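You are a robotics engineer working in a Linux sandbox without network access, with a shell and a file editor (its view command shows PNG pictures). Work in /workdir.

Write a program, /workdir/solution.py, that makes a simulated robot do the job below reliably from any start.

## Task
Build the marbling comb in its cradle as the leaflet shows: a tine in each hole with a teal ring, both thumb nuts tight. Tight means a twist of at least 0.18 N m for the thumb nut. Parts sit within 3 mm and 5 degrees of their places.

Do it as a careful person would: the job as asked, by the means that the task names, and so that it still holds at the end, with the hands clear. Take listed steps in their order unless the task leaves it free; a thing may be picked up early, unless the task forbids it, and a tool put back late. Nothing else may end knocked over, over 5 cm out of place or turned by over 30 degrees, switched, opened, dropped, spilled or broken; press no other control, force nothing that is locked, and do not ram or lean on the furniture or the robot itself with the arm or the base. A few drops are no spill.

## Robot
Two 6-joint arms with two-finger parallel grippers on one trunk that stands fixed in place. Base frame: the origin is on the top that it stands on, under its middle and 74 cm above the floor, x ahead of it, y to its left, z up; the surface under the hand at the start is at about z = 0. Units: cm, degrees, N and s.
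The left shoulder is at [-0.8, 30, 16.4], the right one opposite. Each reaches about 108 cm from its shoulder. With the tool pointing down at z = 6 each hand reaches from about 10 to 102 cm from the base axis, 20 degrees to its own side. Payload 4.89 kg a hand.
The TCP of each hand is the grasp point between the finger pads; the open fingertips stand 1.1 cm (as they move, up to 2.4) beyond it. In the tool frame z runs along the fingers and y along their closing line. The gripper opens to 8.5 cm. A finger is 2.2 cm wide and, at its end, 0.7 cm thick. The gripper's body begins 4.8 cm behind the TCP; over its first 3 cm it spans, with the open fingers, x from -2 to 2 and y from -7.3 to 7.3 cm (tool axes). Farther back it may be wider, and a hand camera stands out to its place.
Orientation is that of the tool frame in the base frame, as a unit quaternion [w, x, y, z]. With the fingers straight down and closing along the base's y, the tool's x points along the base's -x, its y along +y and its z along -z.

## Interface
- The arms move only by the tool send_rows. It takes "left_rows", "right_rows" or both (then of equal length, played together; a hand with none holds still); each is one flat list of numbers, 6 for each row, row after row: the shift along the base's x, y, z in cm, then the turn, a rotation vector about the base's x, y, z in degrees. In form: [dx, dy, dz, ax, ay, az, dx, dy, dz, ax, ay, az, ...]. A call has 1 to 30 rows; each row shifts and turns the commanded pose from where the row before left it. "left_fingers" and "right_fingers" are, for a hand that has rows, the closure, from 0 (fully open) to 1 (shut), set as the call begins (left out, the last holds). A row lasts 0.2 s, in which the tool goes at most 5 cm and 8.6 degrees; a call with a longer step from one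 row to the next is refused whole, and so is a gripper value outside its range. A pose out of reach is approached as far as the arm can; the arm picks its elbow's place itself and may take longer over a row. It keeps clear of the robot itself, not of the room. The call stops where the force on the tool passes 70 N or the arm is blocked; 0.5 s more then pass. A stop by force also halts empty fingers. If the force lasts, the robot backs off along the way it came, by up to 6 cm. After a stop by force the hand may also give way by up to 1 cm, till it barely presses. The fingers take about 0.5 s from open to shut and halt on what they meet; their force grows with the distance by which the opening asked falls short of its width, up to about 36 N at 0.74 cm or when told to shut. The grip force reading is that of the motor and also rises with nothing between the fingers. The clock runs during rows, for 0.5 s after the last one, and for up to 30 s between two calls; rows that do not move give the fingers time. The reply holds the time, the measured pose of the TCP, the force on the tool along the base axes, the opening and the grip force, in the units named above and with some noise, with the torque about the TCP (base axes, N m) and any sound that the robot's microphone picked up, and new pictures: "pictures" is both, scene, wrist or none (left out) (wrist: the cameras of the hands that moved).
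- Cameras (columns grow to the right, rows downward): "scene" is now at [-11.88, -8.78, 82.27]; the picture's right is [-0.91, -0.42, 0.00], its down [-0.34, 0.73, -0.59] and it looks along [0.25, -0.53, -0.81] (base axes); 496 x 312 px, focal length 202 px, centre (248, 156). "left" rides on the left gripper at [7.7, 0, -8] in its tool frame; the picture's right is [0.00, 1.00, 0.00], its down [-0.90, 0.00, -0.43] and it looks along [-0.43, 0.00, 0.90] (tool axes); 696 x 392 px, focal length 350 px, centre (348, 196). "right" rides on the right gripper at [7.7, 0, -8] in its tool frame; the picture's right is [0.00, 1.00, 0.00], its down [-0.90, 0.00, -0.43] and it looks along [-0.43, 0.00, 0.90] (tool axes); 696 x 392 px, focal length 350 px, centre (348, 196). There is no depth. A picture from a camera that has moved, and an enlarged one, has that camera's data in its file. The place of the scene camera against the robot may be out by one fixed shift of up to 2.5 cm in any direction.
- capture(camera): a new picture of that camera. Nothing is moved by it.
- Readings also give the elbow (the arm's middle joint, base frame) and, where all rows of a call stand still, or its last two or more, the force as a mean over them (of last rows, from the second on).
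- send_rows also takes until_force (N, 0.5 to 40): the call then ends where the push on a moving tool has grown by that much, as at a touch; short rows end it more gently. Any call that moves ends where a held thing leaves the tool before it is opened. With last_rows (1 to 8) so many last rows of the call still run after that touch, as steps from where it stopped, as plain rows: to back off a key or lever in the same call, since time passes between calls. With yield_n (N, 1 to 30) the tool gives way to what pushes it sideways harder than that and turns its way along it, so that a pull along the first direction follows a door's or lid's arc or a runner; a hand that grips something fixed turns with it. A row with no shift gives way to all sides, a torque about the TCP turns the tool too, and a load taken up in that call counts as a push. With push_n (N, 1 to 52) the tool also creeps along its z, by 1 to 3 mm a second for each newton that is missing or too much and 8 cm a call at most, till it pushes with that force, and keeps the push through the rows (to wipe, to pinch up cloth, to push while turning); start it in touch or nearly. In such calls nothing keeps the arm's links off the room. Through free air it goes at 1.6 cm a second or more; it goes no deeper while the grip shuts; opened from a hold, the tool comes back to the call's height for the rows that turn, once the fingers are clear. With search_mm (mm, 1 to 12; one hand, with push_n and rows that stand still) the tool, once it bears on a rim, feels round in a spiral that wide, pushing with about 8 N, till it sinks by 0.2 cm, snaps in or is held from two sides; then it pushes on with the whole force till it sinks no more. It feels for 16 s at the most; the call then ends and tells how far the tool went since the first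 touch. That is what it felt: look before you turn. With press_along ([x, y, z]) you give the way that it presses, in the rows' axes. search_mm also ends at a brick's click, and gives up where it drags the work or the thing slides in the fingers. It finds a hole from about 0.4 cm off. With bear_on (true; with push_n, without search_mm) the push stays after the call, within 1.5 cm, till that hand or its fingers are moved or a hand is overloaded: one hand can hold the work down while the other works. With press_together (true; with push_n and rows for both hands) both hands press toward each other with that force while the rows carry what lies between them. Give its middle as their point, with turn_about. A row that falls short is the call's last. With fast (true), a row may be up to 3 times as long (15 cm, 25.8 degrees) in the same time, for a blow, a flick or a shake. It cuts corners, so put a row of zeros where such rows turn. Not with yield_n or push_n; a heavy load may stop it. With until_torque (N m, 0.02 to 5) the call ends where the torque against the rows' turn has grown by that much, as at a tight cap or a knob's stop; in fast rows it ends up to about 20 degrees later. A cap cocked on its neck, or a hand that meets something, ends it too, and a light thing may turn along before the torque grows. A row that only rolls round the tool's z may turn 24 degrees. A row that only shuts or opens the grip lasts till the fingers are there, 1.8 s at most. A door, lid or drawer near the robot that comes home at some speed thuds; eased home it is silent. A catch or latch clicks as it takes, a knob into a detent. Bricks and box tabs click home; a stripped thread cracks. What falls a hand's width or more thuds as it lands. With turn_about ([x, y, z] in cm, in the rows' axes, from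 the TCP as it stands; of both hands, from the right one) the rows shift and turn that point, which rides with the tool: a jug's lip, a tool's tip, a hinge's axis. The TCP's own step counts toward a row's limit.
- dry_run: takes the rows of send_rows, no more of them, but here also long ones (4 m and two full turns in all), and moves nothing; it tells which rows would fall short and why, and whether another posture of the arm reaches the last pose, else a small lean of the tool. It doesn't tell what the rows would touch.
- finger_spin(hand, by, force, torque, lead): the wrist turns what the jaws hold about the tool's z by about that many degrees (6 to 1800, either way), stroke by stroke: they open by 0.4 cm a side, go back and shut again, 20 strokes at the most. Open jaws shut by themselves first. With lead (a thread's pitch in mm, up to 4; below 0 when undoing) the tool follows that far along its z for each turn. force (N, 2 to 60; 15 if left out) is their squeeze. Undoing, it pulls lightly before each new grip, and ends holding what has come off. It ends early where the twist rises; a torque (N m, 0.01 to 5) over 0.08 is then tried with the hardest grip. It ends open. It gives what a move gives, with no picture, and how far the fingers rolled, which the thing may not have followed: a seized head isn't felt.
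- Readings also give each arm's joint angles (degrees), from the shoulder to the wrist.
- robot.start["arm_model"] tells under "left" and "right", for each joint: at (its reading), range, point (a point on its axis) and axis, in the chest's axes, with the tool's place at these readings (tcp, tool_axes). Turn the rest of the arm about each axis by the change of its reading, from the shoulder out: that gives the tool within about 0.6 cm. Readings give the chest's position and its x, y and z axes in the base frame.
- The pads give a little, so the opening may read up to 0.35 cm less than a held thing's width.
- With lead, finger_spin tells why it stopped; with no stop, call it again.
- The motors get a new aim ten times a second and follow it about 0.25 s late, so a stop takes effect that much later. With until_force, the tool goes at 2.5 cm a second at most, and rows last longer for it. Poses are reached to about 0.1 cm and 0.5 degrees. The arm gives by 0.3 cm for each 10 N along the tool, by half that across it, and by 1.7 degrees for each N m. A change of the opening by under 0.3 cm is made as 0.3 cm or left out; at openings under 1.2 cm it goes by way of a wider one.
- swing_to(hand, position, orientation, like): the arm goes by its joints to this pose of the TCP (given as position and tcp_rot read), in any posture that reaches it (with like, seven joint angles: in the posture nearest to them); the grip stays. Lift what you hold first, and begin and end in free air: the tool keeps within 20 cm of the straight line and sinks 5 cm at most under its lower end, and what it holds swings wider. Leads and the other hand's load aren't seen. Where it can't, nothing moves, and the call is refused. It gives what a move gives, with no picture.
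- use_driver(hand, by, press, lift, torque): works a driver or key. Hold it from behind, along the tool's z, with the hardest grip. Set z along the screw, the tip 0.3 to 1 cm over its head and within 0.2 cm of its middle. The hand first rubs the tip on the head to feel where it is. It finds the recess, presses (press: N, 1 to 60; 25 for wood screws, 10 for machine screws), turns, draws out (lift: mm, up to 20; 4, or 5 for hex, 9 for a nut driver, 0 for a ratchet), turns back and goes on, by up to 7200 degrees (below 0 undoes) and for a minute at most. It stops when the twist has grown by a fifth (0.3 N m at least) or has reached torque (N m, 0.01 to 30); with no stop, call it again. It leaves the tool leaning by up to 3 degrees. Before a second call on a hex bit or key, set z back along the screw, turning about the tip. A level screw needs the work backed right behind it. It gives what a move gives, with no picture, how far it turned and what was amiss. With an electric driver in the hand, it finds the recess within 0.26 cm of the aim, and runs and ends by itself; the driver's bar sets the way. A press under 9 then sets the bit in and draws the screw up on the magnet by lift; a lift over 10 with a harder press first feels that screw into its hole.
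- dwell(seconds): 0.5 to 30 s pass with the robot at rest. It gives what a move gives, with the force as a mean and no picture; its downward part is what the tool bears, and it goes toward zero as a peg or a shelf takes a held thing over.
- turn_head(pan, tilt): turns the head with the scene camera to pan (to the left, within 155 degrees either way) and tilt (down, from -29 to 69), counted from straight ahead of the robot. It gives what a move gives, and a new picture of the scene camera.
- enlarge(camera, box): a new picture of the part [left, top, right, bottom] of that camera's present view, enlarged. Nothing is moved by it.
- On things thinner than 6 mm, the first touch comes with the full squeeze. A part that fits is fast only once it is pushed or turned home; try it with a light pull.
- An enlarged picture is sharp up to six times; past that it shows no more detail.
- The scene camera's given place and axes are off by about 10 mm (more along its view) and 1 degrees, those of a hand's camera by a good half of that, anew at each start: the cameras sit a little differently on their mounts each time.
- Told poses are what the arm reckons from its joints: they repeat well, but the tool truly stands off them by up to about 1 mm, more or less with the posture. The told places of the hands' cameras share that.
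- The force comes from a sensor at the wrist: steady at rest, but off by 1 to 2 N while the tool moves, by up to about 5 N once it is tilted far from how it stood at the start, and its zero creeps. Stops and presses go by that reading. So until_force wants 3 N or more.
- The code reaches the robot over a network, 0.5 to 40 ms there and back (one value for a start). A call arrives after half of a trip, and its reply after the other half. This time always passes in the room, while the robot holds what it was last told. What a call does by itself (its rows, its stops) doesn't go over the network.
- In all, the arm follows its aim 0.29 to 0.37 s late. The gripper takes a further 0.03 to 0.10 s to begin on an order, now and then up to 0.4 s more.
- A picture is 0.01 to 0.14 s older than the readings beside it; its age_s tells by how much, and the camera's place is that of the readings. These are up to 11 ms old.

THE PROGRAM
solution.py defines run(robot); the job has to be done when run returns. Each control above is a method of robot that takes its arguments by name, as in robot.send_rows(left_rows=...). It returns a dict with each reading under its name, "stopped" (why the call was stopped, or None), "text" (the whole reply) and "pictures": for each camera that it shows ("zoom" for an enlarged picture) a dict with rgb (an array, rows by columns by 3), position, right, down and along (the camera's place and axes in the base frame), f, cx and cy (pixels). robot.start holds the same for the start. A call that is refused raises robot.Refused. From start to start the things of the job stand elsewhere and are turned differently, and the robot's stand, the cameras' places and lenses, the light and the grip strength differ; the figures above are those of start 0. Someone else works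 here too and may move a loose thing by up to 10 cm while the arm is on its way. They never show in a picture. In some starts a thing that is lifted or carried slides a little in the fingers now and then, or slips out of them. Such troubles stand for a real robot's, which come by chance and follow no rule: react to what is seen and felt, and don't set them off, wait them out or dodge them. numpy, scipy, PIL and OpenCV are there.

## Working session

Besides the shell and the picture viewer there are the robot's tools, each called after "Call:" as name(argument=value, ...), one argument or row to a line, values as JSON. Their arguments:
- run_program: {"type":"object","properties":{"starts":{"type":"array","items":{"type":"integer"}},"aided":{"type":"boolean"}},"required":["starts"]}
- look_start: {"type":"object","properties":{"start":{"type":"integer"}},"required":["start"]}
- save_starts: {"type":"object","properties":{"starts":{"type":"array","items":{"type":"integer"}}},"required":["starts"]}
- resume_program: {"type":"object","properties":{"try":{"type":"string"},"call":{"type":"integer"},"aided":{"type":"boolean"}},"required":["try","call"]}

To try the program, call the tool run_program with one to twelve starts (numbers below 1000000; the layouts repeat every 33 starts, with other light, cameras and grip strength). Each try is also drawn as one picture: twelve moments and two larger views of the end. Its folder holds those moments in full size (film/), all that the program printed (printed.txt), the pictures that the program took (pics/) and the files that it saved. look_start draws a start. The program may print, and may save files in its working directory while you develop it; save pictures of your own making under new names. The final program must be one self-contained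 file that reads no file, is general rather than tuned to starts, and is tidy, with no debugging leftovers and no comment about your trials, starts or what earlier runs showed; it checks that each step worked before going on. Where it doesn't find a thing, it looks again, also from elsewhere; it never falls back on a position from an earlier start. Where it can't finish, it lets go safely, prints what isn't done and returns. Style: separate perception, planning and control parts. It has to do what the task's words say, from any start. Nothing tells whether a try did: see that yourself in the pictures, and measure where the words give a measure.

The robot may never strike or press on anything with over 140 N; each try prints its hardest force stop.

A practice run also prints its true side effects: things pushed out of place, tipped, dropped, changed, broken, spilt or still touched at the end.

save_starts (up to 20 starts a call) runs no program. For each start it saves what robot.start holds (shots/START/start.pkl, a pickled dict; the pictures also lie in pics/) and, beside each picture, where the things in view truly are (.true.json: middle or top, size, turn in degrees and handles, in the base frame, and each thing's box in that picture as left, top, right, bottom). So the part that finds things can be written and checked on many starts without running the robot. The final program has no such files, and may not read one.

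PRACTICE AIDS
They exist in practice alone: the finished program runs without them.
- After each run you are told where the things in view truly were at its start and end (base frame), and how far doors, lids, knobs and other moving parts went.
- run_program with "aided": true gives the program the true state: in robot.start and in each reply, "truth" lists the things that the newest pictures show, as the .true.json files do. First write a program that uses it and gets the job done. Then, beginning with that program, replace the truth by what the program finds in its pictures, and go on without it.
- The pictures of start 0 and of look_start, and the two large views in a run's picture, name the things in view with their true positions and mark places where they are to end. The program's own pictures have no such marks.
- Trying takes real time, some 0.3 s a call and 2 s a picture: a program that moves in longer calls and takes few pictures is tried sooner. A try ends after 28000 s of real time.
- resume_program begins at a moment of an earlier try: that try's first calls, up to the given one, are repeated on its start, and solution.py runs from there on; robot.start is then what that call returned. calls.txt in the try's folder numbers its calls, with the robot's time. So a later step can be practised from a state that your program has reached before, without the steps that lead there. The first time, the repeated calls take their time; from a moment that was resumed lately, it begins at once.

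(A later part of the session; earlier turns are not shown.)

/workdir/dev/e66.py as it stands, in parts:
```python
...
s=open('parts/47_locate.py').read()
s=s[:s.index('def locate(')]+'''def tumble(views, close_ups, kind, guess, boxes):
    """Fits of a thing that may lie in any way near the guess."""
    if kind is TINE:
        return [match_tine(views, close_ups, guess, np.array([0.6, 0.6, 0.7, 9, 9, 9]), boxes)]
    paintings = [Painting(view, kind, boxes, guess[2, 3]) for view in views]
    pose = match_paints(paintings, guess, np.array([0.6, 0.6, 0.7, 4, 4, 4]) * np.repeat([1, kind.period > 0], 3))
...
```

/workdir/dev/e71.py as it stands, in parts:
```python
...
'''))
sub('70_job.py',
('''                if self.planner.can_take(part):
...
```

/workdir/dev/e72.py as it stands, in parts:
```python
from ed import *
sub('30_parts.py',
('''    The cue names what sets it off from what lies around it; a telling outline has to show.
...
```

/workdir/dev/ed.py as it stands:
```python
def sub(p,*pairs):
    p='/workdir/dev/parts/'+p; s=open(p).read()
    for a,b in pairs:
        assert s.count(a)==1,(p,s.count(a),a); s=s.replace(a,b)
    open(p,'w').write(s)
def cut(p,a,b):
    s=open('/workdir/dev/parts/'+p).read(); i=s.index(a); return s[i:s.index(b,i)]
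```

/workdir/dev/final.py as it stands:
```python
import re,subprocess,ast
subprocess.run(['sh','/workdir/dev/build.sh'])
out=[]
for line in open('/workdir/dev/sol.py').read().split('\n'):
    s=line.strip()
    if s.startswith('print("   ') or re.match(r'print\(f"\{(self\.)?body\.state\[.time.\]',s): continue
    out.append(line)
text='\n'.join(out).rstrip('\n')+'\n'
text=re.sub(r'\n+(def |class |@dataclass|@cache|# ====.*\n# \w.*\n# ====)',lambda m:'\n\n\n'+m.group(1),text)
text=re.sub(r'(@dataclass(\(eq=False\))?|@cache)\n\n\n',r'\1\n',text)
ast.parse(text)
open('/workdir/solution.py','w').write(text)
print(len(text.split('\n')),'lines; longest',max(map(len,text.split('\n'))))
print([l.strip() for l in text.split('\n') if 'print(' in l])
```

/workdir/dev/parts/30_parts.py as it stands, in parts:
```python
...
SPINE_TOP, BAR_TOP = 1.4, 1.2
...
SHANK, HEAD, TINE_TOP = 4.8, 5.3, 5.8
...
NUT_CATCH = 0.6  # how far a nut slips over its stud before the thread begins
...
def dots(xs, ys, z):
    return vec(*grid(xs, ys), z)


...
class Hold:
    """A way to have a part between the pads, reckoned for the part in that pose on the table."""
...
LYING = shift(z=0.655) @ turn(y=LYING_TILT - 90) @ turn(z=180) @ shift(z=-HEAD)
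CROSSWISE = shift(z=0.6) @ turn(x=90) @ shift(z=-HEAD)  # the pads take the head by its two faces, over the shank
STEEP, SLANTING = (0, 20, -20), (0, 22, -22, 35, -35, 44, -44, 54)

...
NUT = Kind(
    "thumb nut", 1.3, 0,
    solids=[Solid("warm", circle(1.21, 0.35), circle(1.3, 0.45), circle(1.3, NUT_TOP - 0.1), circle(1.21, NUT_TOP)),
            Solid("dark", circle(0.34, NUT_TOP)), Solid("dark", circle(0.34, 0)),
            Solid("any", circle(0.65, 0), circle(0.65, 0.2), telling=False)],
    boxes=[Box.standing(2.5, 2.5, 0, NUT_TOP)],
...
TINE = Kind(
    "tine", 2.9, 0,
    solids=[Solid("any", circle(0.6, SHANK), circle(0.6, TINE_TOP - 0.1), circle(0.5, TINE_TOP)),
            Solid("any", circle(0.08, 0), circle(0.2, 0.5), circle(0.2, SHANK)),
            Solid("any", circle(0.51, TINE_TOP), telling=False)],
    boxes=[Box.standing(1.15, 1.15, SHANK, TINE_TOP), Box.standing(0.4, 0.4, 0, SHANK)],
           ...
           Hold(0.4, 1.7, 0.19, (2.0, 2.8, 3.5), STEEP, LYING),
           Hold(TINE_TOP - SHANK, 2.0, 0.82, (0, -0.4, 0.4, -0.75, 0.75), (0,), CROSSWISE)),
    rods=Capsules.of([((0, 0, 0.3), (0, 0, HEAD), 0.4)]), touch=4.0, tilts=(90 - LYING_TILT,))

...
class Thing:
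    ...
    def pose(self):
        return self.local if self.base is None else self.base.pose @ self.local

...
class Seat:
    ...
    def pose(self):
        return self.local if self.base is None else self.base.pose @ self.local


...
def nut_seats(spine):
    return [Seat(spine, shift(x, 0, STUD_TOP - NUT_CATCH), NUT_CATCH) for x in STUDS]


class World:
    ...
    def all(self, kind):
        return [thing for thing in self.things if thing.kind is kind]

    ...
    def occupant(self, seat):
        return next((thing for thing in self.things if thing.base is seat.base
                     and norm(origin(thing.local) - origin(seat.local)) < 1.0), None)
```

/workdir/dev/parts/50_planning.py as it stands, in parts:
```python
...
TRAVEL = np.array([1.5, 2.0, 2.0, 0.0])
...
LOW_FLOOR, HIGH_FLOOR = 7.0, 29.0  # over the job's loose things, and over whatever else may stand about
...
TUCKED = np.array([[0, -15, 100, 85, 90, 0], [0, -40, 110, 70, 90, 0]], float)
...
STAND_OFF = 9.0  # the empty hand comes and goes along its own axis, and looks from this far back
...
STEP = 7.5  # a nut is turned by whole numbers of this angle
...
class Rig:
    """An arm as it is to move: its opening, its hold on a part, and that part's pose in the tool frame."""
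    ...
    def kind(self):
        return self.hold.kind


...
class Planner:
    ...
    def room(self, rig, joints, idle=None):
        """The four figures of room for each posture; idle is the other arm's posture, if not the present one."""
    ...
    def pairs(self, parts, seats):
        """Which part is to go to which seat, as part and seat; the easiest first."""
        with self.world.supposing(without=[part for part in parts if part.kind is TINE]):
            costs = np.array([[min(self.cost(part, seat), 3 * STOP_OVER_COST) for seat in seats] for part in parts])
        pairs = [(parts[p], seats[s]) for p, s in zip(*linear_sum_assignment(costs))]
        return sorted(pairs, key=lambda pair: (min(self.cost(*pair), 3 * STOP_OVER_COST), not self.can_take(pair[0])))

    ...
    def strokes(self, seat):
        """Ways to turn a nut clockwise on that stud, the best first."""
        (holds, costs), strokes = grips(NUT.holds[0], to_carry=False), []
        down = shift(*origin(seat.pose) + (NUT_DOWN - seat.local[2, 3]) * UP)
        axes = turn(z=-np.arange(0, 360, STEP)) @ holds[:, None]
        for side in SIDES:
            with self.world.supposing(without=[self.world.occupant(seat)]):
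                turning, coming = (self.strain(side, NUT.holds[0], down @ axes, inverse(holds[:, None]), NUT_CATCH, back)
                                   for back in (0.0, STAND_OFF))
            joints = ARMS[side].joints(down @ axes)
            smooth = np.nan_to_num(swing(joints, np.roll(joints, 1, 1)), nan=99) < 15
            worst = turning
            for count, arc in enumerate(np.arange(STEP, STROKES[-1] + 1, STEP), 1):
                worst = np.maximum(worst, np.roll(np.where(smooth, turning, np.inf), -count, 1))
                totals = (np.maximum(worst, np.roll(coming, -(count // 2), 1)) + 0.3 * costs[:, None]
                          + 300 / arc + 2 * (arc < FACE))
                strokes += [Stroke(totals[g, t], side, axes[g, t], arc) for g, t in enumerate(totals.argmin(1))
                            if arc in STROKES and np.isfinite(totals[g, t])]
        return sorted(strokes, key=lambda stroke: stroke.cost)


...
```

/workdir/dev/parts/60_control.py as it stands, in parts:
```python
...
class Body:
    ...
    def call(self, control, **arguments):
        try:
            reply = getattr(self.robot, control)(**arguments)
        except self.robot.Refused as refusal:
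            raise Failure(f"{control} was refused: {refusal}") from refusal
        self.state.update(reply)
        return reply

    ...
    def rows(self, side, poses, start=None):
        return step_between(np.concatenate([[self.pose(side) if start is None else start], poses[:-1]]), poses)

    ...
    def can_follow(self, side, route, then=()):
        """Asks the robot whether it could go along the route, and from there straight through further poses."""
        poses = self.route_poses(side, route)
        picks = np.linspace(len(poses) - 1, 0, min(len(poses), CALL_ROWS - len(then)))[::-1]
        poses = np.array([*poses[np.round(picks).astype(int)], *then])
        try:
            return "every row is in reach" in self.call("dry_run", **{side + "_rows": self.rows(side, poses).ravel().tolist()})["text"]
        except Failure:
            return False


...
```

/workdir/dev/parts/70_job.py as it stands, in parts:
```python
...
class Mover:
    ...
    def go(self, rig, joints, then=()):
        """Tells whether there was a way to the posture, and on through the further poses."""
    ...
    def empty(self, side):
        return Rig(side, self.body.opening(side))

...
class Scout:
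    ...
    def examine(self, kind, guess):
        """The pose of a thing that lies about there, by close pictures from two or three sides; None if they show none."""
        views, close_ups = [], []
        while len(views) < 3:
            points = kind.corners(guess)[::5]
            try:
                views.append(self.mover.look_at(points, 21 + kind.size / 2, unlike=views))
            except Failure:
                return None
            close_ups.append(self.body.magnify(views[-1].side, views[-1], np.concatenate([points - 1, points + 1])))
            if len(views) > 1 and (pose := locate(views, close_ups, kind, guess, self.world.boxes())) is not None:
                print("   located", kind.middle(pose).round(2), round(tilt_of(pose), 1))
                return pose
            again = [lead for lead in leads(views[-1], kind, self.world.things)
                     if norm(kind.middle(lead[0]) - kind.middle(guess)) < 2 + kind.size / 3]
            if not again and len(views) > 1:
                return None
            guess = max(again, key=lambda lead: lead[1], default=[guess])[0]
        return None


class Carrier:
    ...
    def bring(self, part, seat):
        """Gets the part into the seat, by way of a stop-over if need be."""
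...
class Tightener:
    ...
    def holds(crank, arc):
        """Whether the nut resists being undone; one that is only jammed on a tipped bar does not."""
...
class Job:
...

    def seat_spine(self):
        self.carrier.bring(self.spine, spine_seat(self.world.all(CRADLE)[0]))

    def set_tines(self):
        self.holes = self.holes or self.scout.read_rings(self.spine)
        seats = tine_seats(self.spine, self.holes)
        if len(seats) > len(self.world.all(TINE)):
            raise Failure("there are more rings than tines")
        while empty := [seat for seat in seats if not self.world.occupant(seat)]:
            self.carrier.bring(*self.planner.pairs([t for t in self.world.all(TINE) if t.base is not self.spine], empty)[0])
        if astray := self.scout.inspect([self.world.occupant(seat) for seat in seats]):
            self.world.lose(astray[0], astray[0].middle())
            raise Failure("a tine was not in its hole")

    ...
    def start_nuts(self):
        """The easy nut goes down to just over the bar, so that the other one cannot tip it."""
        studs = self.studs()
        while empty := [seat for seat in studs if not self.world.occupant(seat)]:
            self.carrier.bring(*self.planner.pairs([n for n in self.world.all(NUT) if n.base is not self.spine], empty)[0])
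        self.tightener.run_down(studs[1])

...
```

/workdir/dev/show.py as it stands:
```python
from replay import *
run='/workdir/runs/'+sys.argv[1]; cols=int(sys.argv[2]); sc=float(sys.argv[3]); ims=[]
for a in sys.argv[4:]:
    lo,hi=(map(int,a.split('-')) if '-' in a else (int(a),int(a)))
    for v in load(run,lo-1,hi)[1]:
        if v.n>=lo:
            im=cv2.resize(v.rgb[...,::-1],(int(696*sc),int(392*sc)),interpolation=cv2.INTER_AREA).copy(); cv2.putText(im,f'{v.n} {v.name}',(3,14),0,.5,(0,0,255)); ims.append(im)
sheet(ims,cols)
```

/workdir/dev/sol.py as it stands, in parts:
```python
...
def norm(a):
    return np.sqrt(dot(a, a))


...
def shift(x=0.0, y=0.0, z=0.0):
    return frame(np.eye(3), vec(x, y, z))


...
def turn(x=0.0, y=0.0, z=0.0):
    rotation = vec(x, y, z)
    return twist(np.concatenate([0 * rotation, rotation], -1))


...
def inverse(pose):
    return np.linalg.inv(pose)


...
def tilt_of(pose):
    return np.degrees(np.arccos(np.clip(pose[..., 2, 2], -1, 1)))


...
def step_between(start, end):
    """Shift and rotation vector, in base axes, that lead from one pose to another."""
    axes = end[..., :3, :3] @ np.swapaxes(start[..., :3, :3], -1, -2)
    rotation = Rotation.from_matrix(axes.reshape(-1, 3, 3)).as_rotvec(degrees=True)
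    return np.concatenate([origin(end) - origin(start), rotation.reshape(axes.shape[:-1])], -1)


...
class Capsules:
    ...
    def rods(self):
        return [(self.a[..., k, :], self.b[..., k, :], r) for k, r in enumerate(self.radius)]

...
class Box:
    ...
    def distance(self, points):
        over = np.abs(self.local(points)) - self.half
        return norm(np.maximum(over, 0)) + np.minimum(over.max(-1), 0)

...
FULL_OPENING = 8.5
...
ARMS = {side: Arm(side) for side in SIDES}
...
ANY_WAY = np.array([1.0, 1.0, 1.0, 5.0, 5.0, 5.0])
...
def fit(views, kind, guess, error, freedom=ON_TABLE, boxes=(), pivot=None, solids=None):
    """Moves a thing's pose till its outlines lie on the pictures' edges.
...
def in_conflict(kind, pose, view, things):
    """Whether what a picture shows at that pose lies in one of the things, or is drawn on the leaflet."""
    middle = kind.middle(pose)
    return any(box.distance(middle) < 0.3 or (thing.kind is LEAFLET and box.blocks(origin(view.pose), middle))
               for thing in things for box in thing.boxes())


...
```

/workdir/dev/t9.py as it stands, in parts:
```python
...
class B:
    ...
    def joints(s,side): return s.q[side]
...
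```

```bash
cd /workdir/runs; sed -n 218,280p 042_start107/trace.txt | cut -c1-150 | grep -v dry_run; cd ../dev; python3 show.py 042_start107 3 0.9 163-200
```

```text
## Trying again, as TEST DROP tine at [ 38. -49.  15.].
164 234.4 send_rows r n1 d[0.0 0.0 0.0 0.0 0.0 0.0] {'right_fingers': 0.72} p[37.65 -48.57 14.53] F[-0.6 0.2 0.2] T[-0.04 -0.06 0.01] o2.36 g0.1 
165 236.9 send_rows r n9 d[0.51 0.13 8.98 0.0 0.0 0.0]  p[38.23 -48.39 23.54] F[-0.4 0.2 -0.2] T[-0.03 -0.04 0.02] o2.36 g0.0 
167 240.8 send_rows r n14 d[-4.18 -0.17 -0.6 9.04 5.15 88.48]  p[34.03 -48.55 22.93] F[0.0 0.2 -0.1] T[-0.01 0.02 0.0] o2.36 g0.1 
168 240.8 capture
170 249.1 send_rows r n30 d[-8.31 -16.05 -2.13 -19.61 16.38 -230.83]  p[25.76 -64.57 20.77] F[0.1 0.1 0.4] T[-0.01 0.05 0.02] o2.36 g0.1 
171 250.4 send_rows r n3 d[-0.41 -0.4 -0.07 -0.42 0.93 -7.04]  p[25.37 -65.04 20.69] F[-0.3 0.3 0.1] T[-0.05 -0.01 0.01] o2.36 g0.0 
172 250.4 capture
174 256.7 send_rows r n19 d[25.54 3.46 2.26 3.75 -47.22 113.79]  p[50.89 -61.51 23.0] F[-0.2 -0.1 -0.1] T[-0.04 -0.03 0.0] o2.36 g0.0 
175 256.7 capture
177 262.8 send_rows r n18 d[-19.98 -9.03 -0.05 -12.27 -0.45 -119.34]  p[30.88 -70.59 22.88] F[-1.1 1.9 -0.6] T[-0.29 -0.13 0.03] o2.36 g0.1 
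178 262.8 capture
180 271.5 send_rows r n30 d[-8.8 50.88 12.29 -25.9 30.14 227.34]  p[22.05 -19.72 35.17] F[-0.1 0.4 -0.1] T[-0.07 -0.02 0.01] o2.36 g0.1 
181 276.4 send_rows r n21 d[-46.71 3.96 1.5 -4.45 2.21 127.0]  p[-24.63 -15.75 36.68] F[-0.3 0.2 0.0] T[-0.01 -0.02 0.01] o2.36 g0.1 
183 280.5 send_rows l n17 d[-24.42 -52.86 -13.72 1.7 6.48 -30.09]  p[19.57 -24.29 22.94] F[0.0 0.5 0.3] T[-0.05 0.01 0.01] o8.53 g0.0 
184 280.5 capture
186 286.2 send_rows l n17 d[24.48 52.89 13.73 -1.98 -6.55 29.95]  p[44.07 28.61 36.68] F[0.5 0.1 0.4] T[0.01 0.08 -0.02] o8.53 g0.1 
188 294.4 send_rows r n30 d[59.08 14.46 7.31 4.16 4.08 -161.35]  p[34.49 -1.28 43.94] F[-0.3 0.2 -0.2] T[-0.07 -0.04 -0.01] o2.36 g0.1 
189 298.8 send_rows r n19 d[33.79 -27.98 -21.06 6.85 3.19 -108.45]  p[68.28 -29.23 22.84] F[-0.5 0.4 0.3] T[-0.09 -0.08 0.0] o2.36 g0.1 
190 298.8 capture
192 308.6 send_rows r n30 d[-68.37 18.57 32.16 -9.95 -6.79 208.28]  p[-0.04 -10.7 55.09] F[0.6 0.4 0.1] T[-0.08 0.13 0.02] o2.36 g0.0 
193 313.0 send_rows r n19 d[-24.54 -5.09 -18.34 -1.24 -1.36 61.37]  p[-24.59 -15.76 36.73] F[-0.4 0.7 0.6] T[-0.12 -0.05 0.05] o2.36 g0.1 
195 317.9 send_rows l n21 d[-28.41 -65.41 -13.72 -8.68 26.99 27.06]  p[15.56 -36.8 22.92] F[-0.5 1.1 -0.3] T[-0.15 -0.07 0.08] o8.53 g0.2 
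196 317.9 capture
198 323.9 send_rows l n19 d[34.59 28.56 -2.19 -19.72 -49.26 -111.24]  p[50.18 -8.21 20.78] F[-0.3 -0.1 -0.3] T[0.05 -0.06 -0.01] o8.53 g0.1 
199 323.9 capture
##    lead [ 42.4 -52.6   0.7] 0.6
201 329.2 send_rows l n15 d[-6.13 36.81 15.89 8.86 7.49 89.63]  p[44.08 28.53 36.59] F[0.6 0.3 0.3] T[-0.01 0.08 -0.02] o8.53 g0.0 
203 335.5 send_rows r n27 d[63.54 -33.53 -24.56 4.91 -5.18 -150.03]  p[38.96 -49.26 12.14] F[-0.9 1.0 -0.1] T[-0.17 -0.11 0.03] o2.36 g0.0 
204 335.5 capture
205 335.5 enlarge
207 341.3 send_rows r n18 d[3.65 -2.08 0.76 24.88 0.62 -118.31]  p[42.57 -51.39 12.9] F[-0.6 0.7 -0.7] T[-0.12 -0.07 -0.02] o2.36 g0.2 
208 341.3 capture
209 341.3 enlarge
##    tine shown [0.85 0.5  0.19 0.19 0.33]
##    tine shown [0.84 0.3  0.1  0.07 0.55]
##    laid 0.0 91 0.24 84 True 0.24 0.55
211 349.8 send_rows r n26 d[-7.79 -4.32 7.83 -22.08 -16.99 178.13]  p[34.76 -55.63 20.77] F[0.0 0.2 -0.2] T[-0.03 0.01 0.01] o2.36 g0.3 
212 349.8 capture
214 357.9 send_rows r n27 d[-59.39 39.88 15.9 -6.37 6.49 90.35]  p[-24.59 -15.81 36.71] F[-0.2 0.2 -0.4] T[-0.02 0.0 0.01] o2.36 g0.0 
216 363.7 send_rows l n26 d[-21.12 -67.08 -15.85 -14.58 4.81 -179.14]  p[22.93 -38.49 20.71] F[0.1 0.6 0.4] T[-0.06 -0.01 0.02] o8.53 g0.1 
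217 363.7 capture
219 369.6 send_rows l n18 d[-15.44 8.87 0.02 -4.56 -7.38 119.38]  p[7.45 -29.65 20.8] F[0.6 -0.1 -0.1] T[0.07 0.07 -0.03] o8.53 g0.0 
220 369.6 capture
##    lead [ 42.8 -24.3   0.7] 0.58
```

View /workdir/pics/m.png

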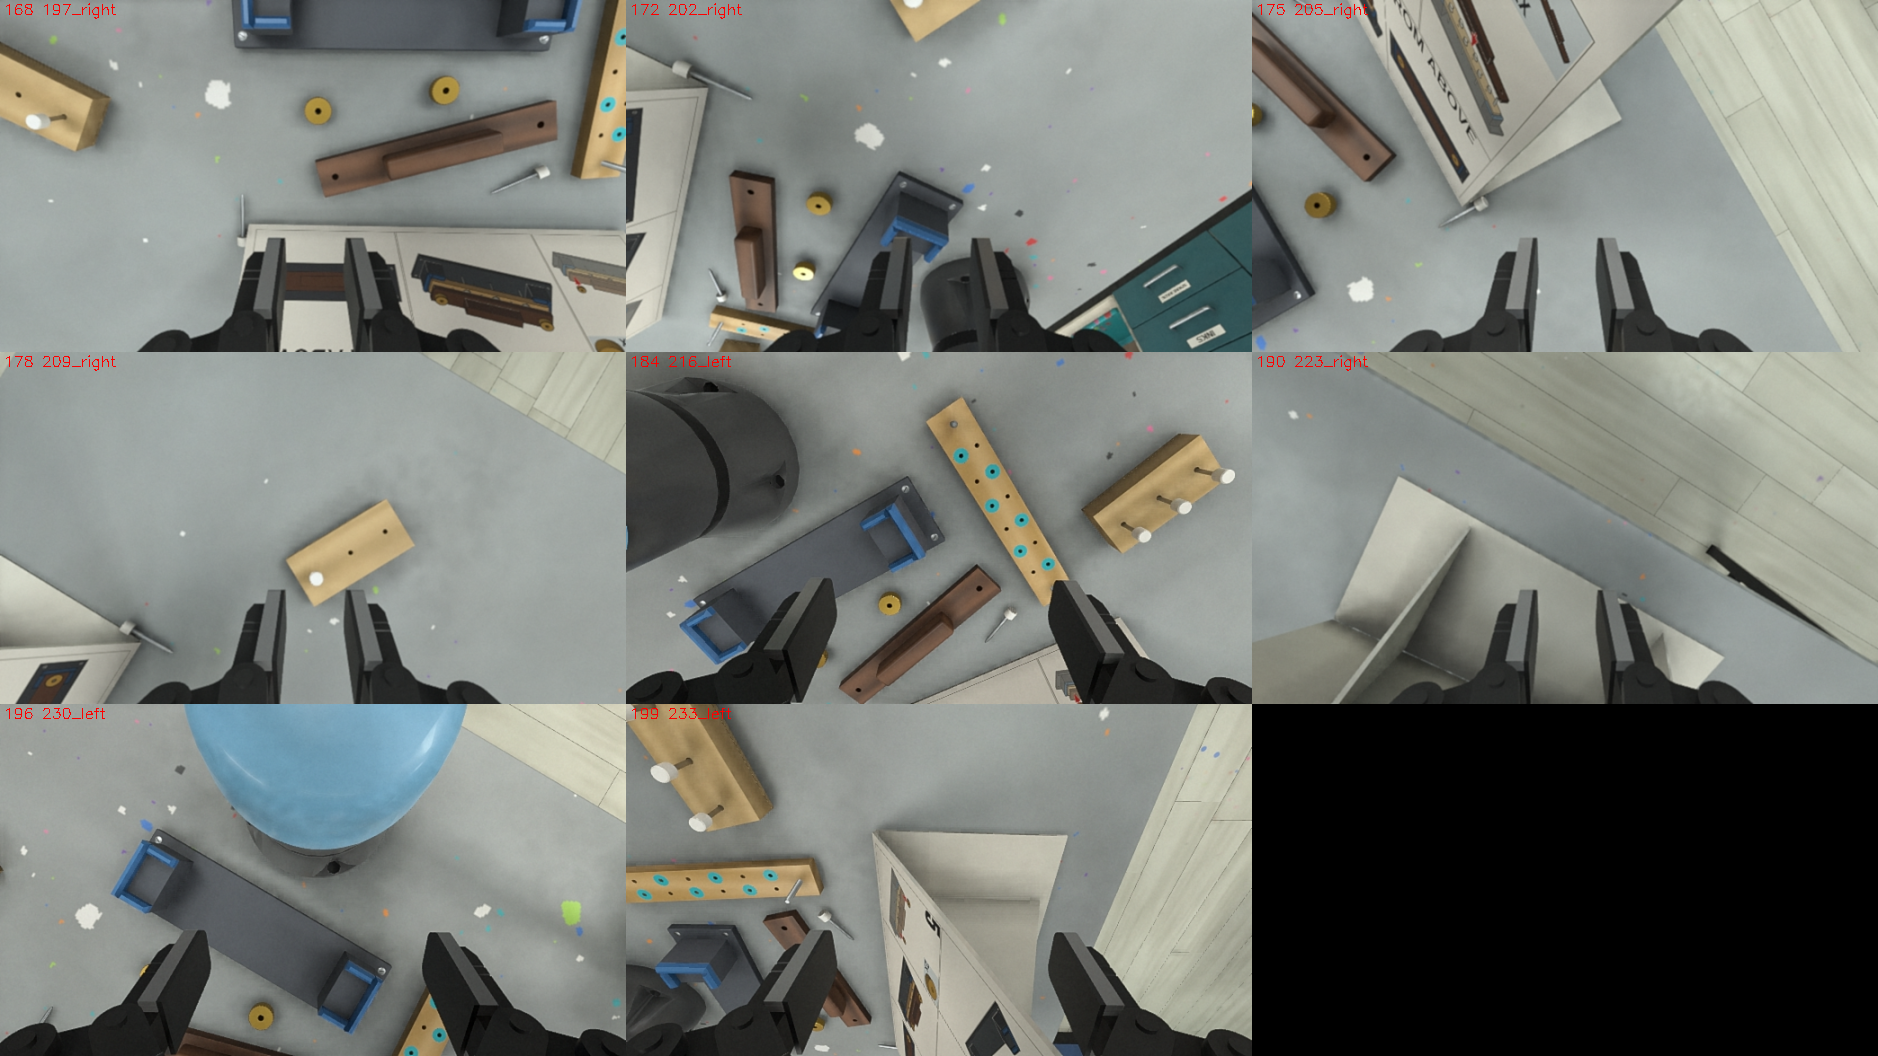

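```bash
cd /workdir/dev; rm -rf parts_bak_042; cp -r parts parts_bak_042; python3 - <<'E'
from ed import *
sub('30_parts.py',
 ('CROSSWISE = shift(z=0.6) @ turn(x=90) @ shift(z=-HEAD)  # the pads take the head by its two faces, over the shank\n',''),
 (''',
           Hold(TINE_TOP - SHANK, 2.0, 0.82, (0, -0.4, 0.4, -0.75, 0.75), (0,), CROSSWISE)),''','),'))
sub('70_job.py',
 ('''round(tilt_of(pose), 1))
                return pose
''','''round(tilt_of(pose), 1))
                return None if all(in_conflict(kind, pose, view, self.world.things) for view in views) else pose
'''))
E
python3 final.py; awk 'length>120{print FILENAME":"FNR": "length}' parts/*.py | wc -l;  awk 'length>120 && $0 !~ /print\("   / && $0 !~ /print\(f"\{/ {print FILENAME":"FNR": "$0}' parts/*.py
```

```text
2417 lines; longest 135
['print(f"Trying again, as {failure}.")', 'print(f"Trying elsewhere, as {failure}.")', 'print(f"A step failed, as {failure}.")', 'print(f"The {side} arm is not at rest, as {failure}.")', 'print(f"Not done: {\', \'.join(left)}." if left else "The comb is built and both nuts are tight.")']
24
parts/30_parts.py:138:     holds=(Hold(4.0, 5.6, 0.25, (0, -2.5, 2.5)), Hold(SPINE_TOP, 3.2, 2.3, (0, -3, 3, -6, 6), STEEP, on_edge(SPINE_TOP)),
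parts/30_parts.py:165:     tumbles=np.concatenate([turn(y=[0, 180])] + [turn(z=np.arange(0, 360, 45)) @ turn(y=tilt) for tilt in (45, 90, 135)]),
parts/30_parts.py:176:            Marks("wire", np.concatenate([dots([1.5, 2.5, 3.5, 4.5], [-0.8, 0.8], 0.2), [(6.0, 0, 0.1), (6.7, 0, 0.1)]]), -0.5),
parts/30_parts.py:221:     marks=[Marks("ink", on_board((10, 7), (15, 7), (6.8, 7), (18.6, 7), (12.5, 5.9), (12.5, 8.1), (-7.5, 7.4), (-4, 6.7),
parts/47_locate.py:43:     return [fit(close_ups, kind, start, min(kind.size / 3, 1.3), ANY_WAY * [1, 1, 1, 3, 3, 3], boxes) for start in starts]
parts/50_planning.py:210:             rests = rests[(self.room(Rig(side, FULL_OPENING), rests, TUCKED[0] - [90, 0, 0, 0, 0, 0]) >= TRAVEL).all(-1)]
parts/50_planning.py:255:                 worth = worth * np.clip(norm(change[:, 3:]) / 110, 0.05, 1) * np.clip(norm(change[:, :3]) / distance * 2, 0.2, 1)
parts/50_planning.py:318:             for failed in [move for tried, move in self.failed if tried is part and (move.side, move.hold) == (side, hold)]:
parts/50_planning.py:333:         patch = dots(*(np.arange(axis.min() - 1.5, axis.max() + 1.6) for axis in np.concatenate([rods.a, rods.b]).T[:2]), 0)
parts/50_planning.py:400:                 turning, coming = (self.strain(side, NUT.holds[0], down @ axes, inverse(holds[:, None]), NUT_CATCH, back)
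parts/50_planning.py:416:     return max(LOW_FLOOR + 0.5 - part.pose[2, 3], 3.0 if part.base is None else SHANK + 1.5 if part.kind is TINE else 4.0)
parts/60_control.py:140:             return "every row is in reach" in self.call("dry_run", **{side + "_rows": self.rows(side, poses).ravel().tolist()})["text"]
parts/70_job.py:189:         cells = cells[np.min([box.distance(cells) for box in boxes] + [norm(cells - arm.foot) - 7 for arm in ARMS.values()], 0) > 0.3]
parts/70_job.py:205:         """The pose of a thing that lies about there, by close pictures from two or three sides; None if they show none."""
parts/70_job.py:406:         return self.mover.go(self.mover.empty(stroke.side), ARMS[stroke.side].joints(tools[0] @ shift(z=-STAND_OFF)), tools)
parts/70_job.py:541:             self.carrier.bring(*self.planner.pairs([t for t in self.world.all(TINE) if t.base is not self.spine], empty)[0])
parts/70_job.py:551:         return sorted(nut_seats(self.spine), key=lambda seat: -min([s.cost for s in self.planner.strokes(seat)], default=0))
parts/70_job.py:557:             self.carrier.bring(*self.planner.pairs([n for n in self.world.all(NUT) if n.base is not self.spine], empty)[0])
```

```bash
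cd /workdir/dev; python3 - <<'E'
from ed import *
sub('30_parts.py',
 ('''    holds=(Hold(4.0, 5.6, 0.25, (0, -2.5, 2.5)), Hold(SPINE_TOP, 3.2,''','''    holds=(Hold(4.0, 5.6, 0.25, (0, -2.5, 2.5)),
           Hold(SPINE_TOP, 3.2,'''),
 ('''    tumbles=np.concatenate([turn(y=[0, 180])] + [turn(z=np.arange(0, 360, 45)) @ turn(y=tilt) for tilt in (45, 90, 135)]),''',
  '''    tumbles=np.concatenate([turn(y=[0, 180])]
                           + [turn(z=np.arange(0, 360, 45)) @ turn(y=tilt) for tilt in (45, 90, 135)]),'''),
 ('''np.concatenate([dots([1.5, 2.5, 3.5, 4.5], [-0.8, 0.8], 0.2), [(6.0, 0, 0.1), (6.7, 0, 0.1)]]), -0.5),''',
  '''np.concatenate([dots([1.5, 2.5, 3.5, 4.5], [-0.8, 0.8], 0.2),
                                         dots([6.0, 6.7], [0], 0.1)]), -0.5),'''),
 ('''(12.5, 8.1), (-7.5, 7.4), (-4, 6.7),
                                 (1.5, 5.4),''','''(12.5, 8.1), (-7.5, 7.4),
                                 (-4, 6.7), (1.5, 5.4),'''))
sub('47_locate.py',
 ('''    return [fit(close_ups, kind, start, min(kind.size / 3, 1.3), ANY_WAY * [1, 1, 1, 3, 3, 3], boxes) for start in starts]''',
  '''    error, freedom = min(kind.size / 3, 1.3), ANY_WAY * [1, 1, 1, 3, 3, 3]
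    return [fit(close_ups, kind, start, error, freedom, boxes) for start in starts]'''))
sub('50_planning.py',
 ('''            rests = rests[(self.room(Rig(side, FULL_OPENING), rests, TUCKED[0] - [90, 0, 0, 0, 0, 0]) >= TRAVEL).all(-1)]''',
  '''            room = self.room(Rig(side, FULL_OPENING), rests, TUCKED[0] - [90, 0, 0, 0, 0, 0])
            rests = rests[(room >= TRAVEL).all(-1)]'''),
 ('''                worth = worth * np.clip(norm(change[:, 3:]) / 110, 0.05, 1) * np.clip(norm(change[:, :3]) / distance * 2, 0.2, 1)''',
  '''                worth *= np.clip(norm(change[:, 3:]) / 110, 0.05, 1)
                worth *= np.clip(norm(change[:, :3]) / distance * 2, 0.2, 1)'''),
 ('''            for failed in [move for tried, move in self.failed if tried is part and (move.side, move.hold) == (side, hold)]:
                totals += 1.5 * (norm(step_between(failed.grip, tools)[..., 3:]) < 25)''',
  '''            for tried, failed in self.failed:
                if (tried, failed.side, failed.hold) == (part, side, hold):
                    totals += 1.5 * (norm(step_between(failed.grip, tools)[..., 3:]) < 25)'''),
 ('''        patch = dots(*(np.arange(axis.min() - 1.5, axis.max() + 1.6) for axis in np.concatenate([rods.a, rods.b]).T[:2]), 0)''',
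  '''        ends = np.concatenate([rods.a, rods.b])
        patch = dots(*(np.arange(axis.min() - 1.5, axis.max() + 1.6) for axis in ends.T[:2]), 0)'''),
 ('''        axes = turn(z=-np.arange(0, 360, STEP)) @ holds[:, None]
''','''        axes, held = turn(z=-np.arange(0, 360, STEP)) @ holds[:, None], inverse(holds[:, None])
'''),
 ('down @ axes, inverse(holds[:, None]), NUT_CATCH, back)','down @ axes, held, NUT_CATCH, back)'),
 ('''    return max(LOW_FLOOR + 0.5 - part.pose[2, 3], 3.0 if part.base is None else SHANK + 1.5 if part.kind is TINE else 4.0)''',
  '''    least = 3.0 if part.base is None else SHANK + 1.5 if part.kind is TINE else 4.0
    return max(LOW_FLOOR + 0.5 - part.pose[2, 3], least)'''))
sub('60_control.py',
 ('''        poses = np.array([*poses[np.round(picks).astype(int)], *then])
        try:
            return "every row is in reach" in self.call("dry_run", **{side + "_rows": self.rows(side, poses).ravel().tolist()})["text"]''',
  '''        rows = self.rows(side, np.array([*poses[np.round(picks).astype(int)], *then]))
        try:
            return "every row is in reach" in self.call("dry_run", **{side + "_rows": rows.ravel().tolist()})["text"]'''))
sub('70_job.py',
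 ('''        cells = cells[np.min([box.distance(cells) for box in boxes] + [norm(cells - arm.foot) - 7 for arm in ARMS.values()], 0) > 0.3]''',
  '''        gaps = [box.distance(cells) for box in boxes] + [norm(cells - arm.foot) - 7 for arm in ARMS.values()]
        cells = cells[np.min(gaps, 0) > 0.3]'''),
 ('''by close pictures from two or three sides; None if they show none."""''','''if close pictures from two or three sides show one."""'''),
 ('''        return self.mover.go(self.mover.empty(stroke.side), ARMS[stroke.side].joints(tools[0] @ shift(z=-STAND_OFF)), tools)''',
  '''        stand_off = ARMS[stroke.side].joints(tools[0] @ shift(z=-STAND_OFF))
        return self.mover.go(self.mover.empty(stroke.side), stand_off, tools)'''),
 ('''        while empty := [seat for seat in seats if not self.world.occupant(seat)]:
            self.carrier.bring(*self.planner.pairs([t for t in self.world.all(TINE) if t.base is not self.spine], empty)[0])
''','''        self.fill(seats, TINE)
'''),
 ('''        while empty := [seat for seat in studs if not self.world.occupant(seat)]:
            self.carrier.bring(*self.planner.pairs([n for n in self.world.all(NUT) if n.base is not self.spine], empty)[0])
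''','''        self.fill(studs, NUT)
'''),
 ('''    def seat_spine(self):''','''    def fill(self, seats, kind):
        """Puts a part of that kind into each of the spine's seats that is empty."""
        while empty := [seat for seat in seats if not self.world.occupant(seat)]:
            loose = [part for part in self.world.all(kind) if part.base is not self.spine]
            self.carrier.bring(*self.planner.pairs(loose, empty)[0])

    def seat_spine(self):'''),
 ('''        return sorted(nut_seats(self.spine), key=lambda seat: -min([s.cost for s in self.planner.strokes(seat)], default=0))''',
  '''        return sorted(nut_seats(self.spine),
                      key=lambda seat: -min([stroke.cost for stroke in self.planner.strokes(seat)], default=0))'''))
E
python3 final.py; python3 t9.py 0 2 | tail -12
```

```text
2433 lines; longest 120
['print(f"Trying again, as {failure}.")', 'print(f"Trying elsewhere, as {failure}.")', 'print(f"A step failed, as {failure}.")', 'print(f"The {side} arm is not at rest, as {failure}.")', 'print(f"Not done: {\', \'.join(left)}." if left else "The comb is built and both nuts are tight.")']
0 -46 [0, 120] ferry-bar(22,-66):r0/6.6@30,-54 ferry-nut(14,-73):r12/4.8@30,-20 ferry-ine(35,-84):r44/7.7@29,-33 ferry-ine(34,-80):r44/7.0@38,-39 ferry-ine(33,-76):r34/6.6@25,-17 ine:l12/3.9 ine:l12/0.9 ine:l12/1.0 ine:l12/1.1 ine:l34/3.5 ine:l34/3.7 ine:r44/4.1 bar:l32/4.7 nut:l42/3.4 stroke:r52/45/8.6 nut:l0/0.8 stroke:l0/180/2.6 stroke:l-42/45/12.8 19s
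2 -41 [0, 120] ferry-bar(17,-59):r12/4.0@32,-40 ferry-ine(33,-79):r34/6.7@28,-33 ferry-ine(31,-75):r44/7.0@40,-39 ferry-ine(30,-71):r44/7.4@38,-13 ine:l12/3.2 ine:l0/0.7 ine:l0/0.8 ine:l12/0.9 ine:r34/3.7 ine:l34/3.7 ine:r34/3.9 bar:l12/1.8 nut:l32/2.3 stroke:l32/45/7.9 nut:l0/0.8 stroke:l12/180/2.0 stroke:l32/45/7.9 17s
4 -36 [0, 120] ine:l0/1.0 ine:l12/0.9 ine:l12/0.9 ine:r12/1.4 ine:l12/1.6 ine:r22/1.9 ine:r22/1.9 bar:r22/2.6 nut:l32/2.3 stroke:l22/90/6.7 nut:l0/0.7 stroke:l12/180/2.0 stroke:l22/90/6.7 12s
6 -41 [0, 120] ferry-nut(27,-76):r12/3.5@30,-24 ferry-ine(16,-75):r34/6.8@30,-35 ferry-ine(14,-71):r34/7.0@31,-13 ferry-ine(12,-68):r34/7.4@30,-47 ine:l12/3.2 ine:l0/0.7 ine:l0/0.8 ine:l12/0.9 ine:r34/3.7 ine:l34/3.7 ine:r34/3.8 bar:l12/1.9 nut:l32/2.1 stroke:l32/45/8.0 nut:l0/0.8 stroke:l12/180/2.0 stroke:l32/45/8.0 16s
8 -41 [0, 120] ferry-bar(29,-62):r0/3.6@34,-36 ferry-nut(40,-70):r12/3.5@18,-12 ferry-ine(27,-78):r44/7.5@21,-24 ferry-ine(29,-74):r44/7.5@38,-33 ferry-ine(30,-71):r34/6.7@21,-7 ine:l12/3.1 ine:l0/0.7 ine:l0/0.8 ine:l12/0.9 ine:l34/3.6 ine:l34/3.7 ine:l44/3.9 bar:l12/1.8 nut:l32/2.2 stroke:l32/45/7.9 nut:l0/0.8 stroke:l12/180/2.0 stroke:l32/45/7.9 22s
10 -41 [0, 120] ferry-nut(41,-76):r12/3.5@20,-20 ferry-ine(16,-78):r44/7.6@30,-39 ferry-ine(16,-74):r34/7.0@31,-13 ferry-ine(16,-70):r34/7.0@39,-27 ine:l12/3.1 ine:l0/0.8 ine:l0/0.8 ine:l12/0.9 ine:r34/3.7 ine:r34/3.8 ine:l44/4.0 bar:l22/3.0 nut:l32/2.1 stroke:l32/45/7.9 nut:l0/0.7 stroke:l12/180/2.0 stroke:l32/45/7.9 17s
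12 -41 [0, 120] ferry-nut(25,-72):r12/3.5@20,-20 ferry-ine(16,-77):r34/7.2@39,-33 ferry-ine(15,-73):r34/7.5@41,-23 ferry-ine(15,-69):r44/7.6@29,-41 ine:l12/3.2 ine:l0/0.7 ine:l0/0.8 ine:l12/0.9 ine:l34/3.7 ine:l34/3.8 ine:r34/3.9 bar:l22/2.3 nut:l32/2.1 stroke:l32/45/8.0 nut:l0/0.8 stroke:l12/180/2.0 stroke:l32/45/8.0 16s
14 -46 [0, 120] ferry-nut(40,-72):r12/4.7@32,-34 ferry-ine(27,-80):r44/7.0@28,-39 ferry-ine(28,-77):r34/6.8@38,-33 ferry-ine(29,-73):r44/7.2@27,-15 ine:l12/4.1 ine:l12/0.9 ine:l12/1.0 ine:l12/1.1 ine:l34/3.7 ine:r34/3.7 ine:r34/3.8 bar:l32/4.8 nut:l42/3.3 stroke:r52/45/8.6 nut:l0/0.8 stroke:l12/135/2.6 stroke:l-42/45/12.8 17s
```

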